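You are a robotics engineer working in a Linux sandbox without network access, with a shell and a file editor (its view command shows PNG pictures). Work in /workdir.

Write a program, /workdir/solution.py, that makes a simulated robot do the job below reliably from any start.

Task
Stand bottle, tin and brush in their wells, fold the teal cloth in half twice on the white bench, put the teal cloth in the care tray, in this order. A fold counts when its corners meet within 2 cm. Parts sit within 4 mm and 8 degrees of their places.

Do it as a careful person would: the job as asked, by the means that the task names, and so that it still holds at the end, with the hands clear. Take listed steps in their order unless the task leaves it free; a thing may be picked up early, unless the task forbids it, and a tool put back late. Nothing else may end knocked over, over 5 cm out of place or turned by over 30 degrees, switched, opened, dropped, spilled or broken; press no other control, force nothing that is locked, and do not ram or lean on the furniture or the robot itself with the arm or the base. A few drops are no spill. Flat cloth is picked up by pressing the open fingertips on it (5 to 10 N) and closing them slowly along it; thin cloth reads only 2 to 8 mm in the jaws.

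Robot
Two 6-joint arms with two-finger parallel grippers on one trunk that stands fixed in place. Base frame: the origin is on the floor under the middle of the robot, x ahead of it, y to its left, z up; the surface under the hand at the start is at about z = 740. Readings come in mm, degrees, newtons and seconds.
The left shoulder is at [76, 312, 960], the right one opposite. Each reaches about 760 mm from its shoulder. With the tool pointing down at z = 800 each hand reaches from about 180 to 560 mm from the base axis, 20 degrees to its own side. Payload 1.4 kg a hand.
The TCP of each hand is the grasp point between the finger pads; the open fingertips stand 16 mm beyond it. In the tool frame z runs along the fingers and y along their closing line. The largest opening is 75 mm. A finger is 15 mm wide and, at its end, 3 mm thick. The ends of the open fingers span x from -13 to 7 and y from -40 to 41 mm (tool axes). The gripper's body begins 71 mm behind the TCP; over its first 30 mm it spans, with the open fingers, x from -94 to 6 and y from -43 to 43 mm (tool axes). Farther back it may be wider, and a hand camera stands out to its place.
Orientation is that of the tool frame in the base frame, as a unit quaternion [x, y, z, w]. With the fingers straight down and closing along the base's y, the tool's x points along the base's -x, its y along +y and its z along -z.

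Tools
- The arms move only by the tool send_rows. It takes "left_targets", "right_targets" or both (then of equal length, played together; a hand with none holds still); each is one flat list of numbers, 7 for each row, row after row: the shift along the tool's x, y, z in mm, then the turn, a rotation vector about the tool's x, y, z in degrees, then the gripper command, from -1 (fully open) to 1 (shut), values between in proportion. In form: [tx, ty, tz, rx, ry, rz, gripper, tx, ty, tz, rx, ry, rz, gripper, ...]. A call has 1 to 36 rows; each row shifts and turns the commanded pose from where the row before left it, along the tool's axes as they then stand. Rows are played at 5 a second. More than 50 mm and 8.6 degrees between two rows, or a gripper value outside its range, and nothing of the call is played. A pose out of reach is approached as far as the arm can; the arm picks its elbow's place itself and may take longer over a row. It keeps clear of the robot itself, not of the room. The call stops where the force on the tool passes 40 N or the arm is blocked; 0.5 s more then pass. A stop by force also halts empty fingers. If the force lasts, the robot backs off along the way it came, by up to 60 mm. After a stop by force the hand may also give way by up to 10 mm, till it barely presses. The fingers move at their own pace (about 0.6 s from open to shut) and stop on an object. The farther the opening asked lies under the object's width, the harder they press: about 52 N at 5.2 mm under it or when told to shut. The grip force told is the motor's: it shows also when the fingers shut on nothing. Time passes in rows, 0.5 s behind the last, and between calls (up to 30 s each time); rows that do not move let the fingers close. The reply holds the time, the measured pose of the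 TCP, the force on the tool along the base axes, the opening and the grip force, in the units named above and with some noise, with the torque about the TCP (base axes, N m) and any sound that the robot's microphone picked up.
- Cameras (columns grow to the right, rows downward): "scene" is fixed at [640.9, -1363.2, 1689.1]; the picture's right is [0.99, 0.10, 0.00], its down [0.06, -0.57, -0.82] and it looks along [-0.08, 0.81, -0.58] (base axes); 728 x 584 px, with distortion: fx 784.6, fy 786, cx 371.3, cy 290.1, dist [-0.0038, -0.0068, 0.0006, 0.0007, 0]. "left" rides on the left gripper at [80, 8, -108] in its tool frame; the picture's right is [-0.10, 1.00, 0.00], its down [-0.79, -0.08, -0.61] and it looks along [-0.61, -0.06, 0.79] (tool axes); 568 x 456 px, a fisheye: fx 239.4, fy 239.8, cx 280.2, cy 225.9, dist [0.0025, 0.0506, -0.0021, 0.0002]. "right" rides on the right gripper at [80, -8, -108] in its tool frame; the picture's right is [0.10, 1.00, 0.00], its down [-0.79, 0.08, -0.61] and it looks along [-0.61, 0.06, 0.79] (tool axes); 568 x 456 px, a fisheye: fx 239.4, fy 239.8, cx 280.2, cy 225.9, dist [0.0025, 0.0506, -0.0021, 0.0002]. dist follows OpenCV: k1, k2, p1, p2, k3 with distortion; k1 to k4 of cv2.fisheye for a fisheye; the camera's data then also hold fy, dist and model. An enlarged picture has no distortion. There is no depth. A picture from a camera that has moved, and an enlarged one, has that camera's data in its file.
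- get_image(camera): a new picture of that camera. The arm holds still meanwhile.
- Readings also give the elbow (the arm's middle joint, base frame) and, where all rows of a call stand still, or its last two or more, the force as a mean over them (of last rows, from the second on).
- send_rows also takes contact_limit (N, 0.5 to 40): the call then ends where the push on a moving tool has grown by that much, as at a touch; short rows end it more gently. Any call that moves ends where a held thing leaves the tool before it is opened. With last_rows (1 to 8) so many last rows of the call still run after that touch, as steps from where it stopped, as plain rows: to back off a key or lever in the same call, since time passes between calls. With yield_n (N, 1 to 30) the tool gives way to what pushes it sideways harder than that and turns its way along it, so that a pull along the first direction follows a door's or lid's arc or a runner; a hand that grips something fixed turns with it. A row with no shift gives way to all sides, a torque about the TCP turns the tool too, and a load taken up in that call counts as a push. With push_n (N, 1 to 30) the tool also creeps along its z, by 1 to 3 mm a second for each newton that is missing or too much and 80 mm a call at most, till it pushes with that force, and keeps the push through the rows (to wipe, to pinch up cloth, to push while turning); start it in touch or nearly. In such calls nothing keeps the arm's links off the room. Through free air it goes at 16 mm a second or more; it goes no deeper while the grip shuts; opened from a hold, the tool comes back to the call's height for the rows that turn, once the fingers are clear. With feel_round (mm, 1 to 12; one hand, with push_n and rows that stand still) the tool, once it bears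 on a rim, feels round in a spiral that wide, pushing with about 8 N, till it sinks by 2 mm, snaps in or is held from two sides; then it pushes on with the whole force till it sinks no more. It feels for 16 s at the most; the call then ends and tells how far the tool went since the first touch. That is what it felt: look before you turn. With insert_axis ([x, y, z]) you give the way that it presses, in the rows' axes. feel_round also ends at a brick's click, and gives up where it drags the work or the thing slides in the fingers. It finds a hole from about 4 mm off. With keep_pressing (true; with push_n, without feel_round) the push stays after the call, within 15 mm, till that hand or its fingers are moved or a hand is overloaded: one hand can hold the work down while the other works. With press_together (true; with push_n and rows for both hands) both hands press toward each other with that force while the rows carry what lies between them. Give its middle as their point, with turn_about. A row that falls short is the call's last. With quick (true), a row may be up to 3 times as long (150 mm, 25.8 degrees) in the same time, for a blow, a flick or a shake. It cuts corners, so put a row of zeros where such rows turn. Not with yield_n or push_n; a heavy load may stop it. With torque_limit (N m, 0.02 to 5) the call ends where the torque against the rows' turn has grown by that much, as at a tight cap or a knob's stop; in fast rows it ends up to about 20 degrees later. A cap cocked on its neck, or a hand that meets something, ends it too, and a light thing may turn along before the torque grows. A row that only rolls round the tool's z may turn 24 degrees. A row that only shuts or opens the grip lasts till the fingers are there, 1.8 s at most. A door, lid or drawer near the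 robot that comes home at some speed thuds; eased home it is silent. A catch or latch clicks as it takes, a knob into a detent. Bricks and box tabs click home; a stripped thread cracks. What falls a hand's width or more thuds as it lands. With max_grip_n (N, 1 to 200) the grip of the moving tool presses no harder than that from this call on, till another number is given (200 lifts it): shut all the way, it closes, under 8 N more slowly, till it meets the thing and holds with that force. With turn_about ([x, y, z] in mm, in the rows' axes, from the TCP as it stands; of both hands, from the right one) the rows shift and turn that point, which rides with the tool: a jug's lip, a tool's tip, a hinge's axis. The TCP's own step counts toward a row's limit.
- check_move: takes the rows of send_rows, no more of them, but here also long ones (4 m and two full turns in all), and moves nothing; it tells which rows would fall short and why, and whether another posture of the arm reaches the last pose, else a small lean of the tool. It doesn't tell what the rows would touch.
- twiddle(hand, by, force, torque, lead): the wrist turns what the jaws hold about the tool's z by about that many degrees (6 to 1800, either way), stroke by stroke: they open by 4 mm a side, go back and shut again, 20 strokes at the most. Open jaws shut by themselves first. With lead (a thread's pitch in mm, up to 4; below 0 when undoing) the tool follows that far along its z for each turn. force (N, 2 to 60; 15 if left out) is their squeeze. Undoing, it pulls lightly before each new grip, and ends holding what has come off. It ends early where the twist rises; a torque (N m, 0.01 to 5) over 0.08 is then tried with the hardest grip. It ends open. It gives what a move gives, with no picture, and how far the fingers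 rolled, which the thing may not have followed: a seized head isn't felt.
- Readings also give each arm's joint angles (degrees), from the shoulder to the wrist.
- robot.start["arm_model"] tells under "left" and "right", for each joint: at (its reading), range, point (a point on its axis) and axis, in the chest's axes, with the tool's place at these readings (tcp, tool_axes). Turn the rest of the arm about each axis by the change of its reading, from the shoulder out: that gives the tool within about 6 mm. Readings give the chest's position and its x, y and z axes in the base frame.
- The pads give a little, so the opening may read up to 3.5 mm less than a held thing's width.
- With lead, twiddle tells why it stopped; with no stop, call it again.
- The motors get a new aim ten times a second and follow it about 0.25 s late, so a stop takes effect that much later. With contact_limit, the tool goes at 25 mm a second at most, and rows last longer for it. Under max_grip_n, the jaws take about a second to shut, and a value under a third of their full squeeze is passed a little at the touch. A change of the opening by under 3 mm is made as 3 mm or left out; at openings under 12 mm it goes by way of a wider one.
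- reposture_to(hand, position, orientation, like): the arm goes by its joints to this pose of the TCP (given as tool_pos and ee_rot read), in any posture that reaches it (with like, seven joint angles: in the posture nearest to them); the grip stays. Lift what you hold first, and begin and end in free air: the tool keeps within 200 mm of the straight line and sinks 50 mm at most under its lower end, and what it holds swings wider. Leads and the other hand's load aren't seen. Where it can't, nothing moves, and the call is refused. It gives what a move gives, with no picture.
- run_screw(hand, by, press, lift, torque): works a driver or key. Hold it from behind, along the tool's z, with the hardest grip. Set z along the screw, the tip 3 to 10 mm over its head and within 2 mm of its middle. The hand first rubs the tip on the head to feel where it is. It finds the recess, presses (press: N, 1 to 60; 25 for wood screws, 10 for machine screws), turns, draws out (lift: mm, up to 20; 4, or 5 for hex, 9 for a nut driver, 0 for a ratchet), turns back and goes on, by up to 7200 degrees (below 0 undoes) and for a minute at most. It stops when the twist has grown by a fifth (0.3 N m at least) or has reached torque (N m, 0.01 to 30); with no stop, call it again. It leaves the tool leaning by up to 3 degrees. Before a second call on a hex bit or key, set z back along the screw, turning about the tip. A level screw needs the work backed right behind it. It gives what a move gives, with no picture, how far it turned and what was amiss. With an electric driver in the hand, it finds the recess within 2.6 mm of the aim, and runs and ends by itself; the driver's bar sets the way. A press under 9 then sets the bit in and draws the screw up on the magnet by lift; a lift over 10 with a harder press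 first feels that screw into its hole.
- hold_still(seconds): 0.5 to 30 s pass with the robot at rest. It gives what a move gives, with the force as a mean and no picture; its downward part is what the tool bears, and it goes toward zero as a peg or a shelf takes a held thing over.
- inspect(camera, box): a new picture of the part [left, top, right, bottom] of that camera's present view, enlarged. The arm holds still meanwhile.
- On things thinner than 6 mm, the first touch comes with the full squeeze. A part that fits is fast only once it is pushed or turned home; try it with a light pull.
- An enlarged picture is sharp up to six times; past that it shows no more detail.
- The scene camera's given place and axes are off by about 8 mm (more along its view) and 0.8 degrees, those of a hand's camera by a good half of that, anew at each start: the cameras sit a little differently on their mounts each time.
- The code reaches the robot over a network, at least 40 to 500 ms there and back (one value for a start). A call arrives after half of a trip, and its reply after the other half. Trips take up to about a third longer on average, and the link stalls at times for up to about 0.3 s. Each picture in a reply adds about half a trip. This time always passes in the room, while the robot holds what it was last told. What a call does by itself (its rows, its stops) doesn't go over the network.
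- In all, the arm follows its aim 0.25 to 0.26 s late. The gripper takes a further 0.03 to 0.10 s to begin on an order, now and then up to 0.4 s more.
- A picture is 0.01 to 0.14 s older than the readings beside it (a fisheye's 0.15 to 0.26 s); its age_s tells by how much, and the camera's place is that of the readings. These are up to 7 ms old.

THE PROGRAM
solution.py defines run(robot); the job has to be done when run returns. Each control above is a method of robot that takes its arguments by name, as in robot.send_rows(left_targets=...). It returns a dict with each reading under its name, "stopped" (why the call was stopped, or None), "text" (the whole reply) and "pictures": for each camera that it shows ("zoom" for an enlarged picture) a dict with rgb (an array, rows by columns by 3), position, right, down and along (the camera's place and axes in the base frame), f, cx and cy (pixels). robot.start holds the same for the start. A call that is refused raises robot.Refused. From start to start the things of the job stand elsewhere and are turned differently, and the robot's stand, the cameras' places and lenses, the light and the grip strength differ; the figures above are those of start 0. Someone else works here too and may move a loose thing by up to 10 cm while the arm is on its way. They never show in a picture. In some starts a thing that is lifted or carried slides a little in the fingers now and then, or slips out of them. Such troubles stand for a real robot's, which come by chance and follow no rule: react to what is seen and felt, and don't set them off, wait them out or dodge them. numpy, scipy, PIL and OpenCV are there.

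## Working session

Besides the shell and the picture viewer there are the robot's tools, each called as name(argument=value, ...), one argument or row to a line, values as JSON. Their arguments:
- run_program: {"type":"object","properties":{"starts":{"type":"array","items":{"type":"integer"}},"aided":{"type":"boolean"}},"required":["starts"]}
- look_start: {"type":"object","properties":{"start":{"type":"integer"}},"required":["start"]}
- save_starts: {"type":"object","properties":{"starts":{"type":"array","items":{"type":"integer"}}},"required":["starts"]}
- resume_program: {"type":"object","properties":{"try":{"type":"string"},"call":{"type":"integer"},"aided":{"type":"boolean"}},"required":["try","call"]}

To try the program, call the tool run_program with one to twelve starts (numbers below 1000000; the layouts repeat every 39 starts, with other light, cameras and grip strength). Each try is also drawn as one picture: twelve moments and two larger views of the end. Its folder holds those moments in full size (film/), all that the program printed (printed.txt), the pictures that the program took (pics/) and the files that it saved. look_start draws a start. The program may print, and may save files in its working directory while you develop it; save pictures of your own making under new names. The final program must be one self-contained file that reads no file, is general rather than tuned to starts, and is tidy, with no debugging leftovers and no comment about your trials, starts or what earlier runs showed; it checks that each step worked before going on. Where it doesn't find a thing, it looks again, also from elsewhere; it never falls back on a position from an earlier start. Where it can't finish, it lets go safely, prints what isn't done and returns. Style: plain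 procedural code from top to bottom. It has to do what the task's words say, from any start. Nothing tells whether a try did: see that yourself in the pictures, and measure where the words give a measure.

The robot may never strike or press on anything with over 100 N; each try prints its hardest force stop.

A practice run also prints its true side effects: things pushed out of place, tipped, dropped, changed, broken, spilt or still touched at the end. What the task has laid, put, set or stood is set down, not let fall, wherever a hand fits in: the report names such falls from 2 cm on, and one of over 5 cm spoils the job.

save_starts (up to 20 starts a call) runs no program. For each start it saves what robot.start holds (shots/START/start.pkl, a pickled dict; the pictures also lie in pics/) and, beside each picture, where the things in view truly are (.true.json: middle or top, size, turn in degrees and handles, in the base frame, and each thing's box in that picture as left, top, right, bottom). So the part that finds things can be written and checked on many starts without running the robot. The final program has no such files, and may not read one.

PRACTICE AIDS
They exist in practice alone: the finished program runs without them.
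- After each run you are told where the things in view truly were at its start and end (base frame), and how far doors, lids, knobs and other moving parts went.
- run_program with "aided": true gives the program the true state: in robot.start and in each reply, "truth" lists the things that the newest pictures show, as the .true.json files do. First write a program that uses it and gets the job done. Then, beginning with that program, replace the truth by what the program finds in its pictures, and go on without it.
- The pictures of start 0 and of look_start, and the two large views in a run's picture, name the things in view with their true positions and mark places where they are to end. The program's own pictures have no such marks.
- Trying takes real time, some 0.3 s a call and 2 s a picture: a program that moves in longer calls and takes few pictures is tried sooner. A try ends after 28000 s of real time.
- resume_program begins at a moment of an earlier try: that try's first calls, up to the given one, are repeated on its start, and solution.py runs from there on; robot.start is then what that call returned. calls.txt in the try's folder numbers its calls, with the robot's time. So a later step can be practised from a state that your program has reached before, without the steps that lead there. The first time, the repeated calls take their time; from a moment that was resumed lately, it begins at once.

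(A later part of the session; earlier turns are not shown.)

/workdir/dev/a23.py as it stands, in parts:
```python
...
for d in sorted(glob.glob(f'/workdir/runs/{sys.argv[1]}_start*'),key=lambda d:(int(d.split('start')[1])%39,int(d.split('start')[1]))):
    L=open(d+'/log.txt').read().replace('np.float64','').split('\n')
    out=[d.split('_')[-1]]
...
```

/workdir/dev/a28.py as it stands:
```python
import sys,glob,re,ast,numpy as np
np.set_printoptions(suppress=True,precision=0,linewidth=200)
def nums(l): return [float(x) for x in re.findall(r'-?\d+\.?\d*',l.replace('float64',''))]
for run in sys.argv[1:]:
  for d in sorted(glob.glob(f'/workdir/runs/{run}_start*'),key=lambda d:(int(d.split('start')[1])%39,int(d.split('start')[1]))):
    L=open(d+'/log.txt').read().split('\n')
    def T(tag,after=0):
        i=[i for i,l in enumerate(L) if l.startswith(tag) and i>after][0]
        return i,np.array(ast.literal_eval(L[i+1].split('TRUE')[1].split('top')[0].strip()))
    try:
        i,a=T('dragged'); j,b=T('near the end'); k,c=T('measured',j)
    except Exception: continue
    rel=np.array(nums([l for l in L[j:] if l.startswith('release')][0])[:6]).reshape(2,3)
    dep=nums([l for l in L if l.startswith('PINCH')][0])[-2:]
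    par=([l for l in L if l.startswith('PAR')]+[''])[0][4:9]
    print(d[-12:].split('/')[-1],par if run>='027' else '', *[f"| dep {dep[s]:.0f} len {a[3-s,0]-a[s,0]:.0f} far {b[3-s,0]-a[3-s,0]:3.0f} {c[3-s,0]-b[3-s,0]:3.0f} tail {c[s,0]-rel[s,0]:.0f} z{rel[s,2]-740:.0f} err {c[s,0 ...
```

```bash
cd /workdir; python3 dev/a28.py 034; for d in runs/034_*; do grep -H TRIAL $d/log.txt | sed 's/runs.034_start//; s/.log.txt:TRIAL//; s/np.float64//g; s/, /,/g; s/before //'; done | sort -k4,4 -k2,2 | awk '{printf "%s%s", $0, (NR%2?"  |  ":"\n")}'
```

```text
034_start9 0 35 | dep 36 len 249 far  -7  -1 tail 28 z7 err  -4 | dep 35 len 251 far   4   4 tail 30 z8 err -10
034_start48 1 31 | dep 38 len 246 far  -5   0 tail 29 z8 err  -1 | dep 33 len 249 far   3   0 tail 27 z5 err  -7
034_start87 2 31 | dep 38 len 247 far  -6  -2 tail 30 z8 err   3 | dep 33 len 252 far   3  13 tail 37 z9 err  -7
034_start22 0 35 | dep 38 len 244 far  -9  -1 tail 36 z5 err   1 | dep 34 len 247 far   4   3 tail 29 z6 err -11
034_start61 1 31 | dep 37 len 245 far  -7   0 tail 31 z8 err   3 | dep 33 len 249 far   3   3 tail 26 z5 err  -8
034_start100 2 31 | dep 40 len 245 far  -7   0 tail 33 z7 err   4 | dep 34 len 246 far   4   4 tail 25 z6 err -10
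034_start31 0 35 | dep 36 len 250 far  -8  -2 tail 29 z7 err  -2 | dep 36 len 250 far   4   7 tail 32 z8 err -11
034_start70 1 31 | dep 34 len 249 far  -7   0 tail 30 z8 err   0 | dep 36 len 246 far   4   4 tail 29 z8 err  -6
034_start109 2 31 | dep 37 len 248 far  -4  -1 tail 28 z8 err   0 | dep 36 len 247 far   2   5 tail 30 z9 err  -5
034_start35 0 35 | dep 37 len 249 far  -6   0 tail 27 z7 err  -3 | dep 33 len 250 far   2   2 tail 29 z5 err -12
034_start74 1 31 | dep 38 len 250 far  -5   0 tail 26 z7 err  -2 | dep 34 len 249 far   1   3 tail 28 z8 err  -7
034_start113 2 31 | dep 36 len 246 far  -4   0 tail 26 z6 err  -3 | dep 32 len 251 far   2   4 tail 31 z8 err  -5
100 0 v 0 [-10,8,16] (4.4,60.4,4.6) dep 29 z [93,55]  |  74 0 v 0 [-7,7,15] (5.1,52.8,5.0) dep 30 z [92,54]
9 0 v 0 [-10,6,15] (4.4,54.4,4.4) dep 28 z [95,65]  |  35 1 v 0 [-17,0,14] (4.8,53.4,4.7) dep 28 z [85,42]
61 1 v 0 [-16,-3,12] (3.8,59.9,4.0) dep 28 z [82,40]  |  109 2 v 0 [-21,4,18] (7.9,23.5,6.1) dep 29 z [96,58]
22 2 v 0 [-22,0,4] (3.7,60.1,3.9) dep 30 z [92,58]  |  113 4 v 0 [-36,11,3] (4.0,15.9,2.9) dep 29 z [83,93]
48 4 v 0 [1,29,3] (4.0,10.6,2.8) dep 29 z [87,67]  |  113 0 v 1 [-5,7,14] (2.2,53.2,2.2) dep 20 z [75,61]
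31 0 v 1 [-11,6,16] (2.2,54.0,2.2) dep 20 z [63,37]  |  48 0 v 1 [-7,11,16] (2.5,53.8,2.5) dep 26 z [76,66]
100 1 v 1 [-2,5,12] (6.3,45.5,5.8) dep 19 z [67,30]  |  74 1 v 1 [-1,3,9] (3.5,27.3,2.8) dep 20 z [78,43]
9 1 v 1 [-6,8,24] (10.5,52.1,10.2) dep 20 z [104,1]  |  35 2 v 1 [-11,1,14] (3.9,52.8,3.8) dep 19 z [90,44]
109 3 v 1 [-14,-3,16] (8.4,32.1,6.9) dep 17 z [83,1]  |  22 3 v 1 [-7,1,7] (4.1,13.0,3.0) dep 25 z [86,54]
70 0 v 2 [-6,7,14] (3.2,53.8,3.2) dep 25 z [58,1]  |  87 0 v 2 [-7,9,17] (2.4,54.0,2.4) dep 21 z [74,73]
113 1 v 2 [-5,0,5] (3.9,12.0,2.8) dep 23 z [88,62]  |  31 1 v 2 [-14,3,14] (4.3,18.8,3.2) dep 21 z [92,49]
48 1 v 2 [5,11,16] (3.4,17.1,2.5) dep 21 z [77,74]  |  9 2 v 2 [-13,0,11] (2.2,53.6,2.2) dep 19 z [47,38]
22 4 v 2 [-6,0,5] (3.7,59.6,3.8) dep 16 z [61,41]  |  109 0 v 3 [-5,10,17] (2.4,54.0,2.4) dep 24 z [62,1]
22 0 v 3 [-11,7,14] (1.7,59.9,1.8) dep 29 z [82,1]  |  87 1 v 3 [0,9,16] (3.0,10.3,2.1) dep 21 z [72,65]
113 2 v 3 [-8,-4,6] (2.9,6.1,2.0) dep 14 z [36,1]  |  31 2 v 3 [-7,1,13] (4.7,39.9,4.1) dep 20 z [63,68]
48 2 v 3 [8,5,10] (3.4,11.7,2.4) dep 23 z [71,73]  |  35 0 v 4 [-12,5,16] (4.2,12.4,3.0) dep 20 z [74,1]
61 0 v 4 [-8,7,15] (2.4,60.3,2.5) dep 18 z [72,1]  |  109 1 v 4 [-13,4,16] (1.9,54.5,1.9) dep 21 z [87,1]
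22 1 v 4 [-21,1,13] (4.1,5.9,2.8) dep 20 z [60,1]  |  113 3 v 4 [-49,17,2] (3.2,7.9,2.2) dep 18 z [55,53]
48 3 v 4 [12,5,8] (6.1,23.4,4.7) dep 20 z [73,1]  |  
```

```bash
cd /workdir && wc -l src/*.py && cat dev/mk.sh && cat src/f_cloth.py
```

```text
  155 src/a_kin.py
  165 src/b_move.py
  176 src/c_see.py
  376 src/d_survey.py
  238 src/e_plan.py
  238 src/e_things.py
  294 src/e_wells.py
  362 src/f_cloth.py
  155 src/y_dev.py
 2159 total
#!/bin/bash
# dev build: parts + dev helpers + given main
cd /workdir; cat src/[a-x]_*.py src/y_dev.py "$@" > solution.py; python3 -m py_compile solution.py && wc -l solution.py


# ---------------------------------------------------------------- measuring the cloth

def outline_in(cam):
    """The points of the cloth's outline that lie against bare bench, and their inward normals."""
    rim, ok = cloth_rim(cam)
    if len(rim) and 'hand' not in cam:
        for name, pose in S['things'].items():
            ok &= sample(cv2.dilate(covers(cam, name, pose), np.ones((15, 15))), project(cam, rim)) == 0
    return rim[ok], np.cross(UP, rim_tangents(rim))[ok]


def edge_line(outline, guess, inward, half, depth=40.0):
    """The straight edge across from guess, as a point on it and its inward normal; None where it doesn't show."""
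    points, normals = outline
    side = np.cross(inward, UP)
    a, d = (points - guess) @ side, (points - guess) @ inward
    near = (np.abs(a) < half) & (np.abs(d) < depth) & (normals @ inward > 0.85)
    if near.sum() < max(4, half / 5):
        return None
    fit = least_squares(lambda x: np.r_[x[0] + x[1] * a[near] - d[near], 8 * x[1]], [np.median(d[near]), 0.0], loss=robust(near.sum())).x
    return at(guess + fit[0] * inward, CLOTH_LEVEL), unit(inward - fit[1] * side)


def crossing(a, b):
    return at(np.linalg.solve([a[1][:2], b[1][:2]], [a[0] @ a[1], b[0] @ b[1]]), CLOTH_LEVEL)


def corner_near(outline, guess, one, other, half):
    """The corner near guess between the edges that have these inward normals, or None."""
    corner = None
    for half, depth in ((half, 40.0), (11.0, 10.0)):
        lines = [edge_line(outline, guess + b * (half + 1), a, half, depth) for a, b in ((one, other), (other, one))]
        if None in lines:
            break
        corner = guess = crossing(*lines)
    return corner


def spot_cloth(robot, rank):
    """Takes the hands out of the way and looks at the cloth. Gives the enlarged picture, or None."""
    park(robot, SIDES, around(S['corners'].mean(0), 200), rank)
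    rim = cloth_rim(picture(robot, 'scene'))[0]
    return zoom_on(robot, 'scene', rim, 25.0) if len(rim) > 100 else None


def measure_cloth(robot):
    """Finds the corners (near left, near right, far right, far left) of the cloth as it lies. Gives whether it did."""
    for rank in range(3):
        cam = spot_cloth(robot, rank)
        if cam is None:
            continue
        rim, outline = cloth_rim(cam)[0], outline_in(cam)
        yaw = wrap(cv2.minAreaRect(rim[:, :2].astype(np.float32))[2], 90)
        lines, unseen = [], 0
        for inward in (along(yaw + a) for a in (0, 90, 180, 270)):
            side = np.cross(inward, UP)
            guess = inward * np.percentile(rim @ inward, 3) + side * (np.min(rim @ side) + np.ptp(rim @ side) / 2)
            lines.append(edge_line(outline, guess, inward, np.ptp(rim @ side) / 2 - 15, 25.0))
            if lines[-1] is None:
                lines[-1], unseen = (guess, inward), unseen + 1
        rough = [crossing(lines[k - 1], lines[k]) for k in range(4)]
        fine = [corner_near(outline, rough[k], lines[k - 1][1], lines[k][1], 25.0) for k in range(4)]
        S['corners'] = np.array([a if b is None else b for a, b in zip(rough, fine)])
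        log_cloth('measured', unseen, cam)  #DEV
        if unseen <= 1 or np.ptp(rim, axis=0).max() < 280:
            return True
    return False


def cloth_axes():
    """The directions of the cloth's sides: away from the robot, and to the left."""
    c = S['corners']
    yaw = heading(c[2] + c[3] - c[0] - c[1] + np.cross(c[0] + c[3] - c[1] - c[2], UP))
    return along(yaw), along(yaw + 90)


def has_size(wide, deep, within):
    return np.abs(side_lengths(S['corners']) - CLOTH_SIDE * np.array([wide, deep, wide, deep])).max() < within


def bench_edge():
    """How far ahead the bench begins, by the scene camera's last view."""
    cam, nearest = S['scene_view'], min(S['tray'][0] - TRAY_HALF[0], S['corners'][:, 0].min())
    steps = np.arange(nearest - 130, nearest + 12, 2.0)
    grid = np.stack(np.meshgrid(steps, S['tray'][1] + np.arange(-200, 560, 20.0), [BENCH]), -1)[:, :, 0]
    rise = np.median(gaussian_filter1d(sample(colours(cam).mean(2), project(cam, grid)), 1.5, axis=1, order=1), axis=0)
    return steps[np.argmax(rise)] if rise.max() > 0.025 else nearest


# ---------------------------------------------------------------- handling the cloth

def squeeze(side):
    return S['last'][side + '_grasp_force']


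def has_cloth(side):
    return width(side) > 0.5


def plies(side):
    """About how many layers of cloth the jaws hold."""
    return width(side) / (1.5 - 0.009 * squeeze(side))


def fingertips(side):
    p, R = where(side)
    return p + 16 * R[:, 2]


def tips_at(point, yaw, pitch=0.0, tilt=0.0):
    """The hand's pose with the lowest corners of its fingers at point."""
    R = tool(yaw, pitch, tilt)
    return point - R @ [np.clip(2.0 * pitch, -7.0, 6.5) - 1.0, 0.0, 16.0], R


def pitch_for(side, point, yaw, tilt=0.0, wish=0.0):
    """The pitch nearest to wish with which the fingertips reach a point, else the one that comes nearest to it."""
    best = -np.inf, 0
    for pitch in sorted(range(-20, 47, 2), key=lambda a: abs(a - wish)):
        pose = tips_at(point, yaw, pitch, tilt)
        room = room_at(side, pose)
        best = max(best, (min(room, joints_for(side, *reading_for(side, pose))[0][2] - 43) if room > 0 else room - 50, pitch))
        if best[0] >= 3:
            break
    return best[1]


def reach_to(side, point, yaw, tilt=0.0, wish=0.0):
    return tips_at(point, yaw, pitch_for(side, point, yaw, tilt, wish), tilt)


def angles_of(R):
    """Yaw, tilt and pitch of a hand with these axes."""
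    yaw = wrap(heading(R[:, 1]) - 90)
    return yaw, np.degrees(np.arcsin(R[2, 1])), np.degrees(np.arcsin(R[:, 2] @ along(yaw)))


def carry(robot, tracks, step=16.0, opening=None):
    """Takes the fingertips through their points, each with a yaw and perhaps a tilt and a pitch, which gives way to what their reach asks."""
    rows = {}
    for s in tracks:
        p, R = true_pose(s, S['aim'][s])
        yaw, tilt, pitch = angles_of(R)
        rows[s] = [np.r_[p - tips_at(np.zeros(3), yaw, pitch, tilt)[0], yaw, tilt, pitch]]
    for there in zip(*tracks.values()):
        there = {s: np.r_[(*point, 0.0, 0.0)][:6] for s, point in zip(tracks, there)}
        n = int(max(max(norm((there[s] - rows[s][-1])[:3]) / step, norm((there[s] - rows[s][-1])[3:5]) / 4) for s in tracks)) + 1
        for s in tracks:
            rows[s] += list(np.linspace(rows[s][-1], there[s], n + 1)[1:])
    goals = {}
    for s in tracks:
        need = np.array([rows[s][0][5]] + [pitch_for(s, row[:3], *row[3:]) for row in rows[s][1:]])
        ease = 3.0 * np.abs(np.subtract.outer(*[np.arange(len(need))] * 2))
        pitches = np.maximum(need - ease, 0).max(1) + np.minimum(need + ease, 0).min(1)
        goals[s] = [tips_at(row[:3], row[3], pitch, row[4]) for row, pitch in zip(rows[s][1:], pitches[1:])]
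    move(robot, goals, step=45.0, turn=8.0, opening=opening)
    return {s: poses[-1] for s, poses in goals.items()}


def press(robot, poses, opening, push):
    """Brings the fingertips down on the cloth."""
    set_grip(robot, poses, opening)
    above = {s: raised(pose, 4) for s, pose in poses.items()}
    move(robot, above, step=15)
    settle(robot, above, 0.7, 3)
    wait(robot, poses, 7, push_n=push)


def lift_off(robot, sides, by):
    """Raises hands that have pressed on something."""
    low = {s: reading(s)[0][2] for s in sides}
    for rise in (24, 12, 12, 12, 12):
        down = {s: rise * UP for s in sides if reading(s)[0][2] < low[s] + 6}
        if down:
            nudge(robot, down, step=8)
    take_up(sides)
    return carry(robot, {s: [(at(fingertips(s), BENCH + by), *angles_of(where(s)[1]))] for s in sides})


def pinch(robot, edges, opening, push, tilt, gap=4.0, pitch=0.0):
    """Presses the fingertips down astride the cloth's edge and closes them along it, the inner one staying where it pins the layers.

    Edges gives for each hand a point of the edge, its inward normal and the hand's yaw."""
    poses = {s: reach_to(s, p + inward * (opening / 2 - gap), yaw, tilt * np.sign(along(yaw + 90) @ inward), pitch) for s, (p, inward, yaw) in edges.items()}
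    press(robot, poses, opening, push)
    log('pressed', [(np.round(where(s)[0] - poses[s][0], 1), np.round(vec_of(poses[s][1].T @ where(s)[1]), 1)) for s in edges])  #DEV
    steps = [*np.linspace(opening, 12, int((opening - 12) / 3.3) + 1)[1:], 0.0]
    play(robot, {s: [(S['aim'][s][0] + inward * ((opening - max(w, 3)) / 2 + 0.15 * k), S['aim'][s][1], grip_for(w))
                     for k, w in enumerate(steps, 1)] for s, (_, inward, _) in edges.items()}, push_n=push)
    for _ in range(2):
        if any(width(s) > 10.5 for s in edges):
            set_grip(robot, edges, 0, 1, push_n=push)
    log('PINCH', [(width(s), squeeze(s), round(plies(s), 1)) for s in edges], [round((fingertips(s) - e[0]) @ e[1], 1) for s, e in edges.items()])  #DEV


def hover(robot, edges, opening):
    """Takes the hands to a little over the edges that they are to pinch."""
    set_grip(robot, edges, 75)
    go_to(robot, {s: reach_to(s, p + inward * (opening / 2 - 4) + 45 * UP, yaw) for s, (p, inward, yaw) in edges.items()})
    wait(robot, edges)


def slide(robot, shift):
    """Presses on the cloth's leading part and slides it over the bench."""
    middle = S['corners'].mean(0)
    options = [(s, middle + unit(shift) * lead + [-back, 0, 0]) for lead in (125, 90, 50, 0) for back in (0, 25, 50) for s in SIDES]
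    side, point = min(options, key=lambda o: max(10, *(abs(pitch_for(o[0], o[1] + d, 0)) for d in (0, shift))))
    pitch = max(pitch_for(side, point + d, 0) for d in (0, shift))
    pose = tips_at(point, 0, pitch)
    go_to(robot, {side: reach_to(side, point + 45 * UP, 0)})
    press(robot, {side: pose}, 50, 5)
    nudge(robot, {side: shift}, step=12, push_n=5)
    lift_off(robot, [side], 60)


def lay_ready(robot):
    """Slides the open cloth clear of the tray and the bench's edge, to where both hands reach it. Gives whether it lies open."""
    for attempt in range(4):
        if not measure_cloth(robot) or not has_size(1, 1, 25):
            return False
        c = S['corners']
        S['bench_edge'] = bench_edge()
        S['work'] = np.array([max(470, S['bench_edge'] + 178), max(130, S['tray'][1] + TRAY_HALF[1] + 232), BENCH])
        shift = np.array([max(max(255, S['bench_edge'] + 25) - c[:2, 0].min(), 0), S['work'][1] - c[:, 1].mean(), 0])
        log('work', S['bench_edge'], S['work'], 'shift', shift)  #DEV
        if attempt == 3 or (shift[0] < 10 and abs(shift[1]) < 25):
            return True
        slide(robot, shift + 8 * unit(shift))


def first_fold(robot):
    """Lays the near corners on the far ones with both hands."""
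    opening, inset = 40.0, 10.0
    ahead, left = cloth_axes()
    yaws = {s: heading(ahead) - 90 * SIGN[s] for s in SIDES}
    corners = dict(zip(SIDES, S['corners']))
    hover(robot, {s: (corners[s] - SIGN[s] * inset * left, ahead, yaws[s]) for s in SIDES}, opening)
    for s in SIDES:
        seen = corner_near(outline_in(picture(robot, s)), corners[s], ahead, -SIGN[s] * left, 22.0)
        log('corner', s, None if seen is None else seen - corners[s])  #DEV
        if seen is None:
            return False
        corners[s] = seen
    pinch(robot, {s: (corners[s] - SIGN[s] * inset * left, ahead, yaws[s]) for s in SIDES}, opening, 9, 1.5)
    half = norm(fingertips('left') - fingertips('right')) / 2 - 1
    lift_off(robot, SIDES, 30)
    start = (fingertips('left') + fingertips('right')) / 2
    end = S['work'] + [-250, 0, 120]
    end[0] = min(end[0], start[0] - 10) if start[0] > 235 else end[0]
    carry(robot, {s: [(p + [0, SIGN[s] * half, 0], -90 * SIGN[s]) for p in (at((start + end) / 2, BENCH + 80), end)] for s in SIDES})
    dev_grips(robot, SIDES)  #DEV
    far = {s: at(end + [255, SIGN[s] * CLOTH_SIDE / 2, 0], CLOTH_LEVEL) for s in SIDES}
    outline = outline_in(zoom_on(robot, 'scene', np.array(list(far.values())), 100.0))
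    seen = {s: corner_near(outline, far[s], along(180), along(-90 * SIGN[s]), 35.0) for s in SIDES}
    log_cloth('dragged', seen)  #DEV
    shifts = [seen[s] - far[s] for s in SIDES if seen[s] is not None] or [np.zeros(3)]
    far = {s: far[s] + shifts[0] if seen[s] is None else seen[s] for s in SIDES}

    def way(points, tail=1.0):
        left = unit(far['left'] - far['right'])
        ahead, middle = np.cross(left, UP), at(far['left'] + far['right'], 2 * BENCH) / 2
        return {s: [(middle + (a - tail * DEV['tail']) * ahead + SIGN[s] * half * left + h * UP, heading(ahead) - 90 * SIGN[s]) for a, h in points] for s in SIDES}
    carry(robot, way(DEV['arc'][:3]))
    for s in SIDES:
        seen = corner_near(outline_in(picture(robot, s)), far[s], along(180), along(-90 * SIGN[s]), 18.0)
        log('far corner', s, None if seen is None else seen - far[s])  #DEV
        far[s] = seen if seen is not None and norm(seen - far[s]) < 25 else far[s]
    log_cloth('near the end', far)  #DEV
    settle(robot, carry(robot, way([DEV['arc'][3], (0, 7)])), 1.5, 2)
    log('release', [fingertips(s) for s in SIDES], [width(s) for s in SIDES])  #DEV
    set_grip(robot, SIDES, 24)
    carry(robot, way([(2, 9), (2, 55)], 0.0), 6.0)
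    dev_grips(robot, SIDES)  #DEV
    return True


def second_fold(robot, across=80.0, opening=46.0):
    """Lays the right end of the folded cloth on its left end."""
    side = 'left'
    ahead, left = cloth_axes()
    yaw, c = heading(ahead), S['corners']
    point = c[2] - across * ahead
    hover(robot, {side: (point, left, yaw)}, opening)
    line = edge_line(outline_in(picture(robot, side)), point, left, 20.0)
    log('edge', None if line is None else line[0] - point)  #DEV
    if line is None:
        return False
    pinch(robot, {side: (line[0], left, yaw)}, opening, 10, 2.5)
    lift_off(robot, [side], 25)
    drag = max(c[3][1] - max(185, S['tray'][1] + TRAY_HALF[1] + 390), 10)
    end = at(c[3] - across * ahead - drag * left, BENCH)
    carry(robot, {side: [(end - 290 * left + 45 * UP, yaw), (end - 260 * left + 70 * UP, yaw)]})
    dev_grips(robot, [side])  #DEV
    carry(robot, {side: [(end - (155 + opening - 10) * left + 80 * UP, yaw)]})
    cam = picture(robot, side)
    corner = corner_near(outline_in(cam), end + across * ahead, -ahead, -left, 30.0)
    line = edge_line(outline_in(cam), end, -left, 70.0)
    log_cloth('dragged2', corner, line, end + across * ahead)  #DEV
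    if corner is not None and line is not None:
        corner = on_level(cam, project(cam, corner), BENCH + 9)
        left = -line[1]
        ahead = np.cross(left, UP)
        end, yaw = at(corner - across * ahead, BENCH), heading(ahead)
    settle(robot, carry(robot, {side: [(end + (a - opening + 10) * left + h * UP, yaw) for a, h in ((-85, 65), (-29, 40), (-4, 19), (0, 11))]}), 1.5, 2)
    log('release', fingertips(side), width(side))  #DEV
    snap(robot, end - 86 * left, 130)  #DEV
    set_grip(robot, [side], 24)
    carry(robot, {side: [(end + 8 * left + 12 * UP, yaw), (end + 8 * left + 60 * UP, yaw)]}, 6.0)
    dev_top(robot, side, end - 60 * left, yaw)  #DEV
    return True


def stow_way(start):
    """The fingertips' points and tilts from start over the tray's wall and along the middle of the cloth's place."""
    wall = TRAY_HALF[1]
    aside, run = (start - in_tray(S['tray'], [-34, wall, 0])) @ rotv([0, 0, S['tray'][2]])[:, :2]
    way = [(0.9, wall + run - 15, 20, 55), (0.4, wall + run - 65, 40, 45), (0, wall + 0.3 * run, 50, 45), (0, wall + 10, 59, 45),
           (0, 40, 59, 45), (0, -20, 54, 45), (0, -64, 44, 45), (0, -64, 17, 45)]
    return [(in_tray(S['tray'], [-34 + share * aside, across, height]), tilt) for share, across, height, tilt in way]


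def scoop(robot, side, point, yaw, inward, opening=30.0):
    """Slides the lower finger of the tilted hand under a crease and shuts the jaws on all its layers."""
    R = tool(yaw, 0, 62)
    pose = at(point, BENCH) - 14 * inward - R @ [-1.0, -opening / 2 - 3.5, 16.0], R
    set_grip(robot, [side], opening)
    move(robot, {side: [raised(pose, 40), raised(pose, 6)]})
    settle(robot, {side: raised(pose, 4)}, 0.7, 3)
    nudge(robot, {side: -9 * UP}, step=3)
    nudge(robot, {side: 36 * inward}, step=4)
    p, R = S['aim'][side]
    play(robot, {side: [(p - R[:, 1] * (opening - max(w, 6)) / 2, R, grip_for(w)) for w in (25, 20, 15, 11, 0, 0)]})
    take_up([side])
    log('PINCH', [(width(side), squeeze(side), round(plies(side), 1))], [round((fingertips(side) - point) @ inward, 1)])  #DEV


def stow_cloth(robot):
    """Draws the folded cloth by its last crease over the tray's wall into the tray."""
    side = 'right'
    ahead, left = cloth_axes()
    yaw, turn, c = heading(ahead), S['tray'][2], S['corners']
    point = (c[1] + c[2]) / 2

    def merit(skew):
        gap, room = way_gap(side, [tips_at(p, turn - skew, 0, tilt) for p, tilt in [(point + 14 * UP, 62)] + stow_way(point + 20 * left)], 8)
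        return min(gap - 14, room - 12, 0) - 0.01 * skew
    skew = max(range(0, 36, 5), key=merit)
    log('STOW pitch', skew, merit(skew), point)  #DEV
    hover(robot, {side: (point, left, yaw)}, 30.0)
    line = edge_line(outline_in(picture(robot, side)), point, left, 20.0)
    log('edge', None if line is None else line[0] - point)  #DEV
    if line is None:
        return False
    scoop(robot, side, line[0], yaw - skew, left)
    carry(robot, {side: [(p, turn - skew, tilt) for p, tilt in stow_way(fingertips(side))]}, 14.0)
    snap(robot, at(S['tray'], BENCH), 160)  #DEV
    set_grip(robot, [side], 24)
    out = fingertips(side) - 22 * along(turn + 90) + 16 * UP
    carry(robot, {side: [(out, turn - skew, 40), (at(out, BENCH + 90) - 10 * along(turn + 90), turn - skew, 20)]})
    return True
```

```bash
cd /workdir && cat src/a_kin.py src/b_move.py
```

```text
"""Stows bottle, tin and brush in their wells, folds the cloth twice and lays it in the tray.

Lengths are in mm and angles in degrees. A pose is a pair (place, axes). Poses are planned where they
truly are; a model of each arm's errors, fitted from its camera's pictures, turns them into readings.
"""
import cv2
import numpy as np
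from scipy.ndimage import gaussian_filter1d
from scipy.optimize import least_squares
from scipy.spatial import cKDTree
from scipy.spatial.transform import Rotation as Rot

SIDES = ('left', 'right')
SIGN = {'left': 1.0, 'right': -1.0}
UP = np.array([0.0, 0.0, 1.0])
BENCH = 740.0
S = {}


# ---------------------------------------------------------------- geometry and arms

def rotv(v):
    return cv2.Rodrigues(np.radians(np.asarray(v, float)))[0]


def vec_of(R):
    return Rot.from_matrix(R).as_rotvec(degrees=True)


def norm(v):
    return np.linalg.norm(v, axis=-1)


def unit(v):
    return np.asarray(v, float) / np.maximum(norm(v), 1e-9)[..., None]


def wrap(a, period=360.0):
    return (a + period / 2) % period - period / 2


def heading(v):
    return np.degrees(np.arctan2(v[1], v[0]))


def along(a):
    return np.array([np.cos(np.radians(a)), np.sin(np.radians(a)), 0.0])


def at(p, z):
    return np.array([p[0], p[1], z], float)


def tool(yaw, pitch=0.0, roll=0.0):
    """Axes of a hand that points down with its back toward yaw, its tips swung that way by pitch and leftward by roll."""
    return rotv([0, 0, yaw]) @ rotv([roll, 0, 0]) @ rotv([0, -pitch, 0]) @ np.diag([-1.0, 1.0, -1.0])


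def arm_base(side):
    return np.array([60.0, 300.0 * SIGN[side], 960.0])


def joints_for(side, p, R):
    """Joint angles that put the TCP at p with axes R, and their least distance from a limit."""
    z = R[:, 2]
    w = p - 166.4 * z - 44.0 * R[:, 0] - arm_base(side)
    psi = heading(w)
    out, across = along(psi), along(psi + 90)
    pitch = np.arctan2(z @ out, -z[2])
    swing = np.degrees(np.arcsin(np.clip(z @ across, -1, 1)))
    r = w @ out - 74.05 * np.sin(pitch) - 20.0
    h = w[2] + 74.05 * np.cos(pitch)
    c = (r * r + h * h - 264.0 ** 2 - 252.2 ** 2) / (2 * 264.0 * 252.2)
    bend = np.arccos(np.clip(c, -1, 1))
    lean = np.degrees(np.arctan2(r, h) - np.arctan2(252.2 * np.sin(bend), 264.0 + 252.2 * np.cos(bend)))
    elbow = np.degrees(bend) + 13.77
    wrist = 180 - np.degrees(pitch) - lean - elbow
    x0 = -(out * np.cos(pitch) + UP * np.sin(pitch))
    spin = np.degrees(np.arctan2(-x0 @ R[:, 1], x0 @ R[:, 0]))
    s = SIGN[side]
    stretch = np.degrees(bend) - 12 - 100 * max(c - 1, 0)
    room = min(118 - lean, lean + 88, 175 - elbow, stretch, 88 - abs(wrist), 88 - abs(swing), 118 - abs(spin), 130 - abs(psi))
    return np.array([-s * psi, lean, elbow, wrist, 90 + s * swing, -s * spin]), room


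def links(side, q):
    """Places of shoulder, elbow, wrist and the hand's pivot at these joint angles."""
    out = along(-SIGN[side] * q[0])
    a = np.radians([q[1], q[1] + q[2] - 13.77, q[1] + q[2] + q[3]])
    steps = np.array([264.0, 252.2, 74.05])[:, None] * (np.sin(a)[:, None] * out + np.cos(a)[:, None] * UP)
    return arm_base(side) + 20 * out + np.vstack([np.zeros(3), np.cumsum(steps, 0)])


def pose_for(side, q):
    s = SIGN[side]
    R = tool(-s * q[0], 180 - q[1] - q[2] - q[3]) @ rotv([-s * (q[4] - 90), 0, 0]) @ rotv([0, 0, -s * q[5]])
    return links(side, q)[3] + 166.4 * R[:, 2] + 44.0 * R[:, 0], R


# The errors of an arm: shift of its base (3), offsets of its joints (6), sag of its wrist (1),
# shift and turn of its camera on the mount (6). ERROR_SPREAD is what to expect of each.
ERROR_SPREAD = np.array([15, 8, 5, 1, 0.8, 0.8, 3, 2, 2.5, 0.5, 4, 4, 4, 0.4, 0.4, 0.4])


def joint_errors(q, errors):
    d = errors[3:9].copy()
    d[3] += (0.4 + errors[9]) * np.sin(np.radians(q[1] + q[2] + q[3]))
    return d


def true_pose(side, pose, errors=None):
    """Where the hand is when it reads this pose."""
    errors = S['errors'][side] if errors is None else errors
    q = joints_for(side, *pose)[0]
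    p0, R0 = pose_for(side, q)
    p1, R1 = pose_for(side, q + joint_errors(q, errors))
    return pose[0] + p1 - p0 + errors[:3], R1 @ R0.T @ pose[1]


def reading_for(side, pose):
    """What the hand reads when it is at this pose."""
    errors = S['errors'][side]
    p = pose[0] - errors[:3]
    q = joints_for(side, p, pose[1])[0]
    p0, R0 = pose_for(side, q)
    p1, R1 = pose_for(side, q - joint_errors(q, errors))
    return p + p1 - p0, R1 @ R0.T @ pose[1]


# Outermost points of fingers, gripper body and camera in the tool frame.
HULL = np.array([[x, y, z] for x, half, z in ((6, 41, 16), (-9, 41, 16), (7, 64, -52), (-62, 64, -52), (-94, 44, -62),
                                              (72, 26, -110), (95, 26, -124)) for y in (-half, half)], float)


def off_body(side, pose):
    """How far a hand that reads this pose keeps off the robot's stand and the arm's base, beyond what the robot allows."""
    points = HULL @ pose[1].T + pose[0]
    d = points[:, ::2] - [150.0, 850.0]
    return min((norm(np.maximum(d, 0)) + np.minimum(d.max(1), 0)).min(), norm((points - arm_base(side))[:, :2]).min() - 55) - 16


def room_at(side, pose):
    """How far the joints stay from their limits, and the hand from the robot, at this pose; below zero it is out of reach."""
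    told = reading_for(side, pose)
    return min(joints_for(side, pose[0] - S['errors'][side][:3], pose[1])[1] + 3, joints_for(side, *told)[1], 3 + off_body(side, told))


def leaned(side, pose, room=4.0, most=60):
    """The pose with the fingertips swung away from the arm's base by no more than its reach asks."""
    across = along(heading(pose[0] - arm_base(side)) + 90)
    for lean in range(0, most + 1, 2):
        R = rotv(-across * lean) @ pose[1]
        if room_at(side, (pose[0], R)) >= room:
            break
    return pose[0], R


# ---------------------------------------------------------------- moving

def note(reply):
    if 'left_tool_pos' in reply:
        S['last'] = reply
    return reply


def reading(side):
    r = S['last']
    return np.array(r[side + '_tool_pos'], float), Rot.from_quat(r[side + '_ee_rot']).as_matrix()


def where(side):
    return true_pose(side, reading(side))


def width(side):
    return S['last'][side + '_gripper_width']


def force(side):
    return np.array(S['last'][side + '_contact_force'], float)


def grip_for(opening):
    return float(np.clip(1 - opening / 37.5, -1, 1))


def begin(robot):
    S.clear()
    note(robot.start)
    S['errors'] = {s: np.zeros(16) for s in SIDES}
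    S['sightings'] = {s: [] for s in SIDES}
    S['tips'] = {s: [] for s in SIDES}
    S['things'], S['seated'] = {}, []
    S['aim'] = {s: reading(s) for s in SIDES}
    S['grip'] = {s: grip_for(width(s)) if S['last'][s + '_grasp_force'] < 3 else 1.0 for s in SIDES}


def play(robot, paths, **options):
    """Plays rows (reading's place, axes, grip) on one hand or both. Gives why they ended early, or None."""
    n = max(len(rows) for rows in paths.values())
    paths = {s: rows + rows[-1:] * (n - len(rows)) for s, rows in paths.items()}
    for first in range(0, n, 36):
        targets = {}
        for s, rows in paths.items():
            p, R = S['aim'][s]
            flat = []
            for p1, R1, g in rows[first:first + 36]:
                flat += [*(R.T @ (p1 - p)), *vec_of(R.T @ R1), g]
                p, R = p1, R1
            targets[s + '_targets'] = [round(float(x), 4) for x in flat]
            S['aim'][s], S['grip'][s] = (p, R), g
        why = note(robot.send_rows(**targets, **options))['stopped']
        log_play(paths, options)  #DEV
        if not why and 'push_n' not in options and any(norm(reading(s)[0] - S['aim'][s][0]) > 30 for s in paths):
            why = 'fell short'
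        if why or 'push_n' in options:
            take_up(paths)
        if why:
            return why
    return None


def take_up(sides, share=1.0):
    """Draws what the hands are believed to be told toward what they read."""
    for s in sides:
        (p, R), (p1, R1) = S['aim'][s], reading(s)
        S['aim'][s] = p + share * (p1 - p), R @ rotv(share * vec_of(R.T @ R1))


def row_count(a, b, step, turn):
    return max(norm(b[0] - a[0]) / step, norm(vec_of(a[1].T @ b[1])) / turn)


def straight(a, b, n):
    v = vec_of(a[1].T @ b[1])
    return [(a[0] + (b[0] - a[0]) * k / n, a[1] @ rotv(v * k / n)) for k in range(1, n + 1)]


def by_joints(side, a, b, step, turn):
    qa, qb = joints_for(side, *a)[0], joints_for(side, *b)[0]
    fine = [pose_for(side, qa + (qb - qa) * k / 30) for k in range(31)]
    n = max(1, int(np.ceil(30 * max(row_count(u, v, step, turn) for u, v in zip(fine, fine[1:])))))
    return [pose_for(side, qa + (qb - qa) * k / n) for k in range(1, n + 1)]


def move(robot, goals, step=25.0, turn=7.0, opening=None, **options):
    """Takes the hands on straight lines through their poses, in step with each other, and evenly to an opening if one is given."""
    goals = {s: [reading_for(s, pose) for pose in (g if isinstance(g, list) else [g])] for s, g in goals.items()}
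    here = {s: S['aim'][s] for s in goals}
    paths = {s: [] for s in goals}
    for k in range(max(len(g) for g in goals.values())):
        there = {s: g[min(k, len(g) - 1)] for s, g in goals.items()}
        n = max(1, int(np.ceil(max(row_count(here[s], there[s], step, turn) for s in goals))))
        for s in goals:
            paths[s] += [(*pose, S['grip'][s]) for pose in straight(here[s], there[s], n)]
        here = there
    if opening is not None:
        paths = {s: [(p, R, g + (grip_for(opening) - g) * k / len(rows)) for k, (p, R, g) in enumerate(rows, 1)] for s, rows in paths.items()}
    return play(robot, paths, **options)


def travel(robot, goals, step=40.0, turn=8.0):
    """Takes the hands through free air by their joints, never much below the lower end of a leg."""
    paths = {}
    for s, g in goals.items():
        here, paths[s] = S['aim'][s], []
        for pose in g if isinstance(g, list) else [g]:
            there = reading_for(s, pose)
            floor = min(here[0][2], there[0][2])
            for p, R in by_joints(s, here, there, 0.9 * step, turn)[:-1]:
                for z in np.arange(floor, p[2], -5.0):
                    if joints_for(s, at(p, z), R)[1] > 0:
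                        p = at(p, z)
                        break
                paths[s].append((p, R))
            paths[s].append(there)
            here = there
        rows, here = [], S['aim'][s]
        for pose in paths[s]:
            rows += straight(here, pose, max(1, int(np.ceil(row_count(here, pose, 49.0, 8.5)))))
            here = pose
        paths[s] = [(*pose, S['grip'][s]) for pose in rows]
    why = play(robot, paths)
    take_up(goals, 0.3)
    return why


def nudge(robot, shifts, step=10.0, **options):
    """Shifts the hands by so much from what they were last told."""
    n = max(1, int(np.ceil(max(norm(d) for d in shifts.values()) / step)))
    paths = {s: [(S['aim'][s][0] + d * k / n, S['aim'][s][1], S['grip'][s]) for k in range(1, n + 1)] for s, d in shifts.items()}
    return play(robot, paths, **options)


def correct(robot, goals, gain=1.0, step=10.0):
    """Tells the hands to go as far as they truly are from their poses."""
    paths = {}
    for s, pose in goals.items():
        (p, R), (p1, R1), here = reading_for(s, pose), reading(s), S['aim'][s]
        there = here[0] + gain * (p - p1), rotv(gain * vec_of(R @ R1.T)) @ here[1]
        paths[s] = [(*x, S['grip'][s]) for x in straight(here, there, 1 + int(row_count(here, there, step, 4.0)))]
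    return play(robot, paths)


def settle(robot, goals, within=0.8, tries=4):
    """Corrects the hands till they have truly got to their poses."""
    for _ in range(tries):
        off = {s: pose for s, pose in goals.items() if row_count(where(s), pose, within, within) > 1}
        if not off or correct(robot, off, 0.85):
            break


def set_grip(robot, sides, opening, rows=1, **options):
    g = grip_for(opening)
    paths = {s: [(*S['aim'][s], S['grip'][s] + (g - S['grip'][s]) * k / rows) for k in range(1, rows + 1)] for s in sides}
    return play(robot, paths, **options)


def wait(robot, sides, rows=1, **options):
    return play(robot, {s: [(*S['aim'][s], S['grip'][s])] * rows for s in sides}, **options)
```

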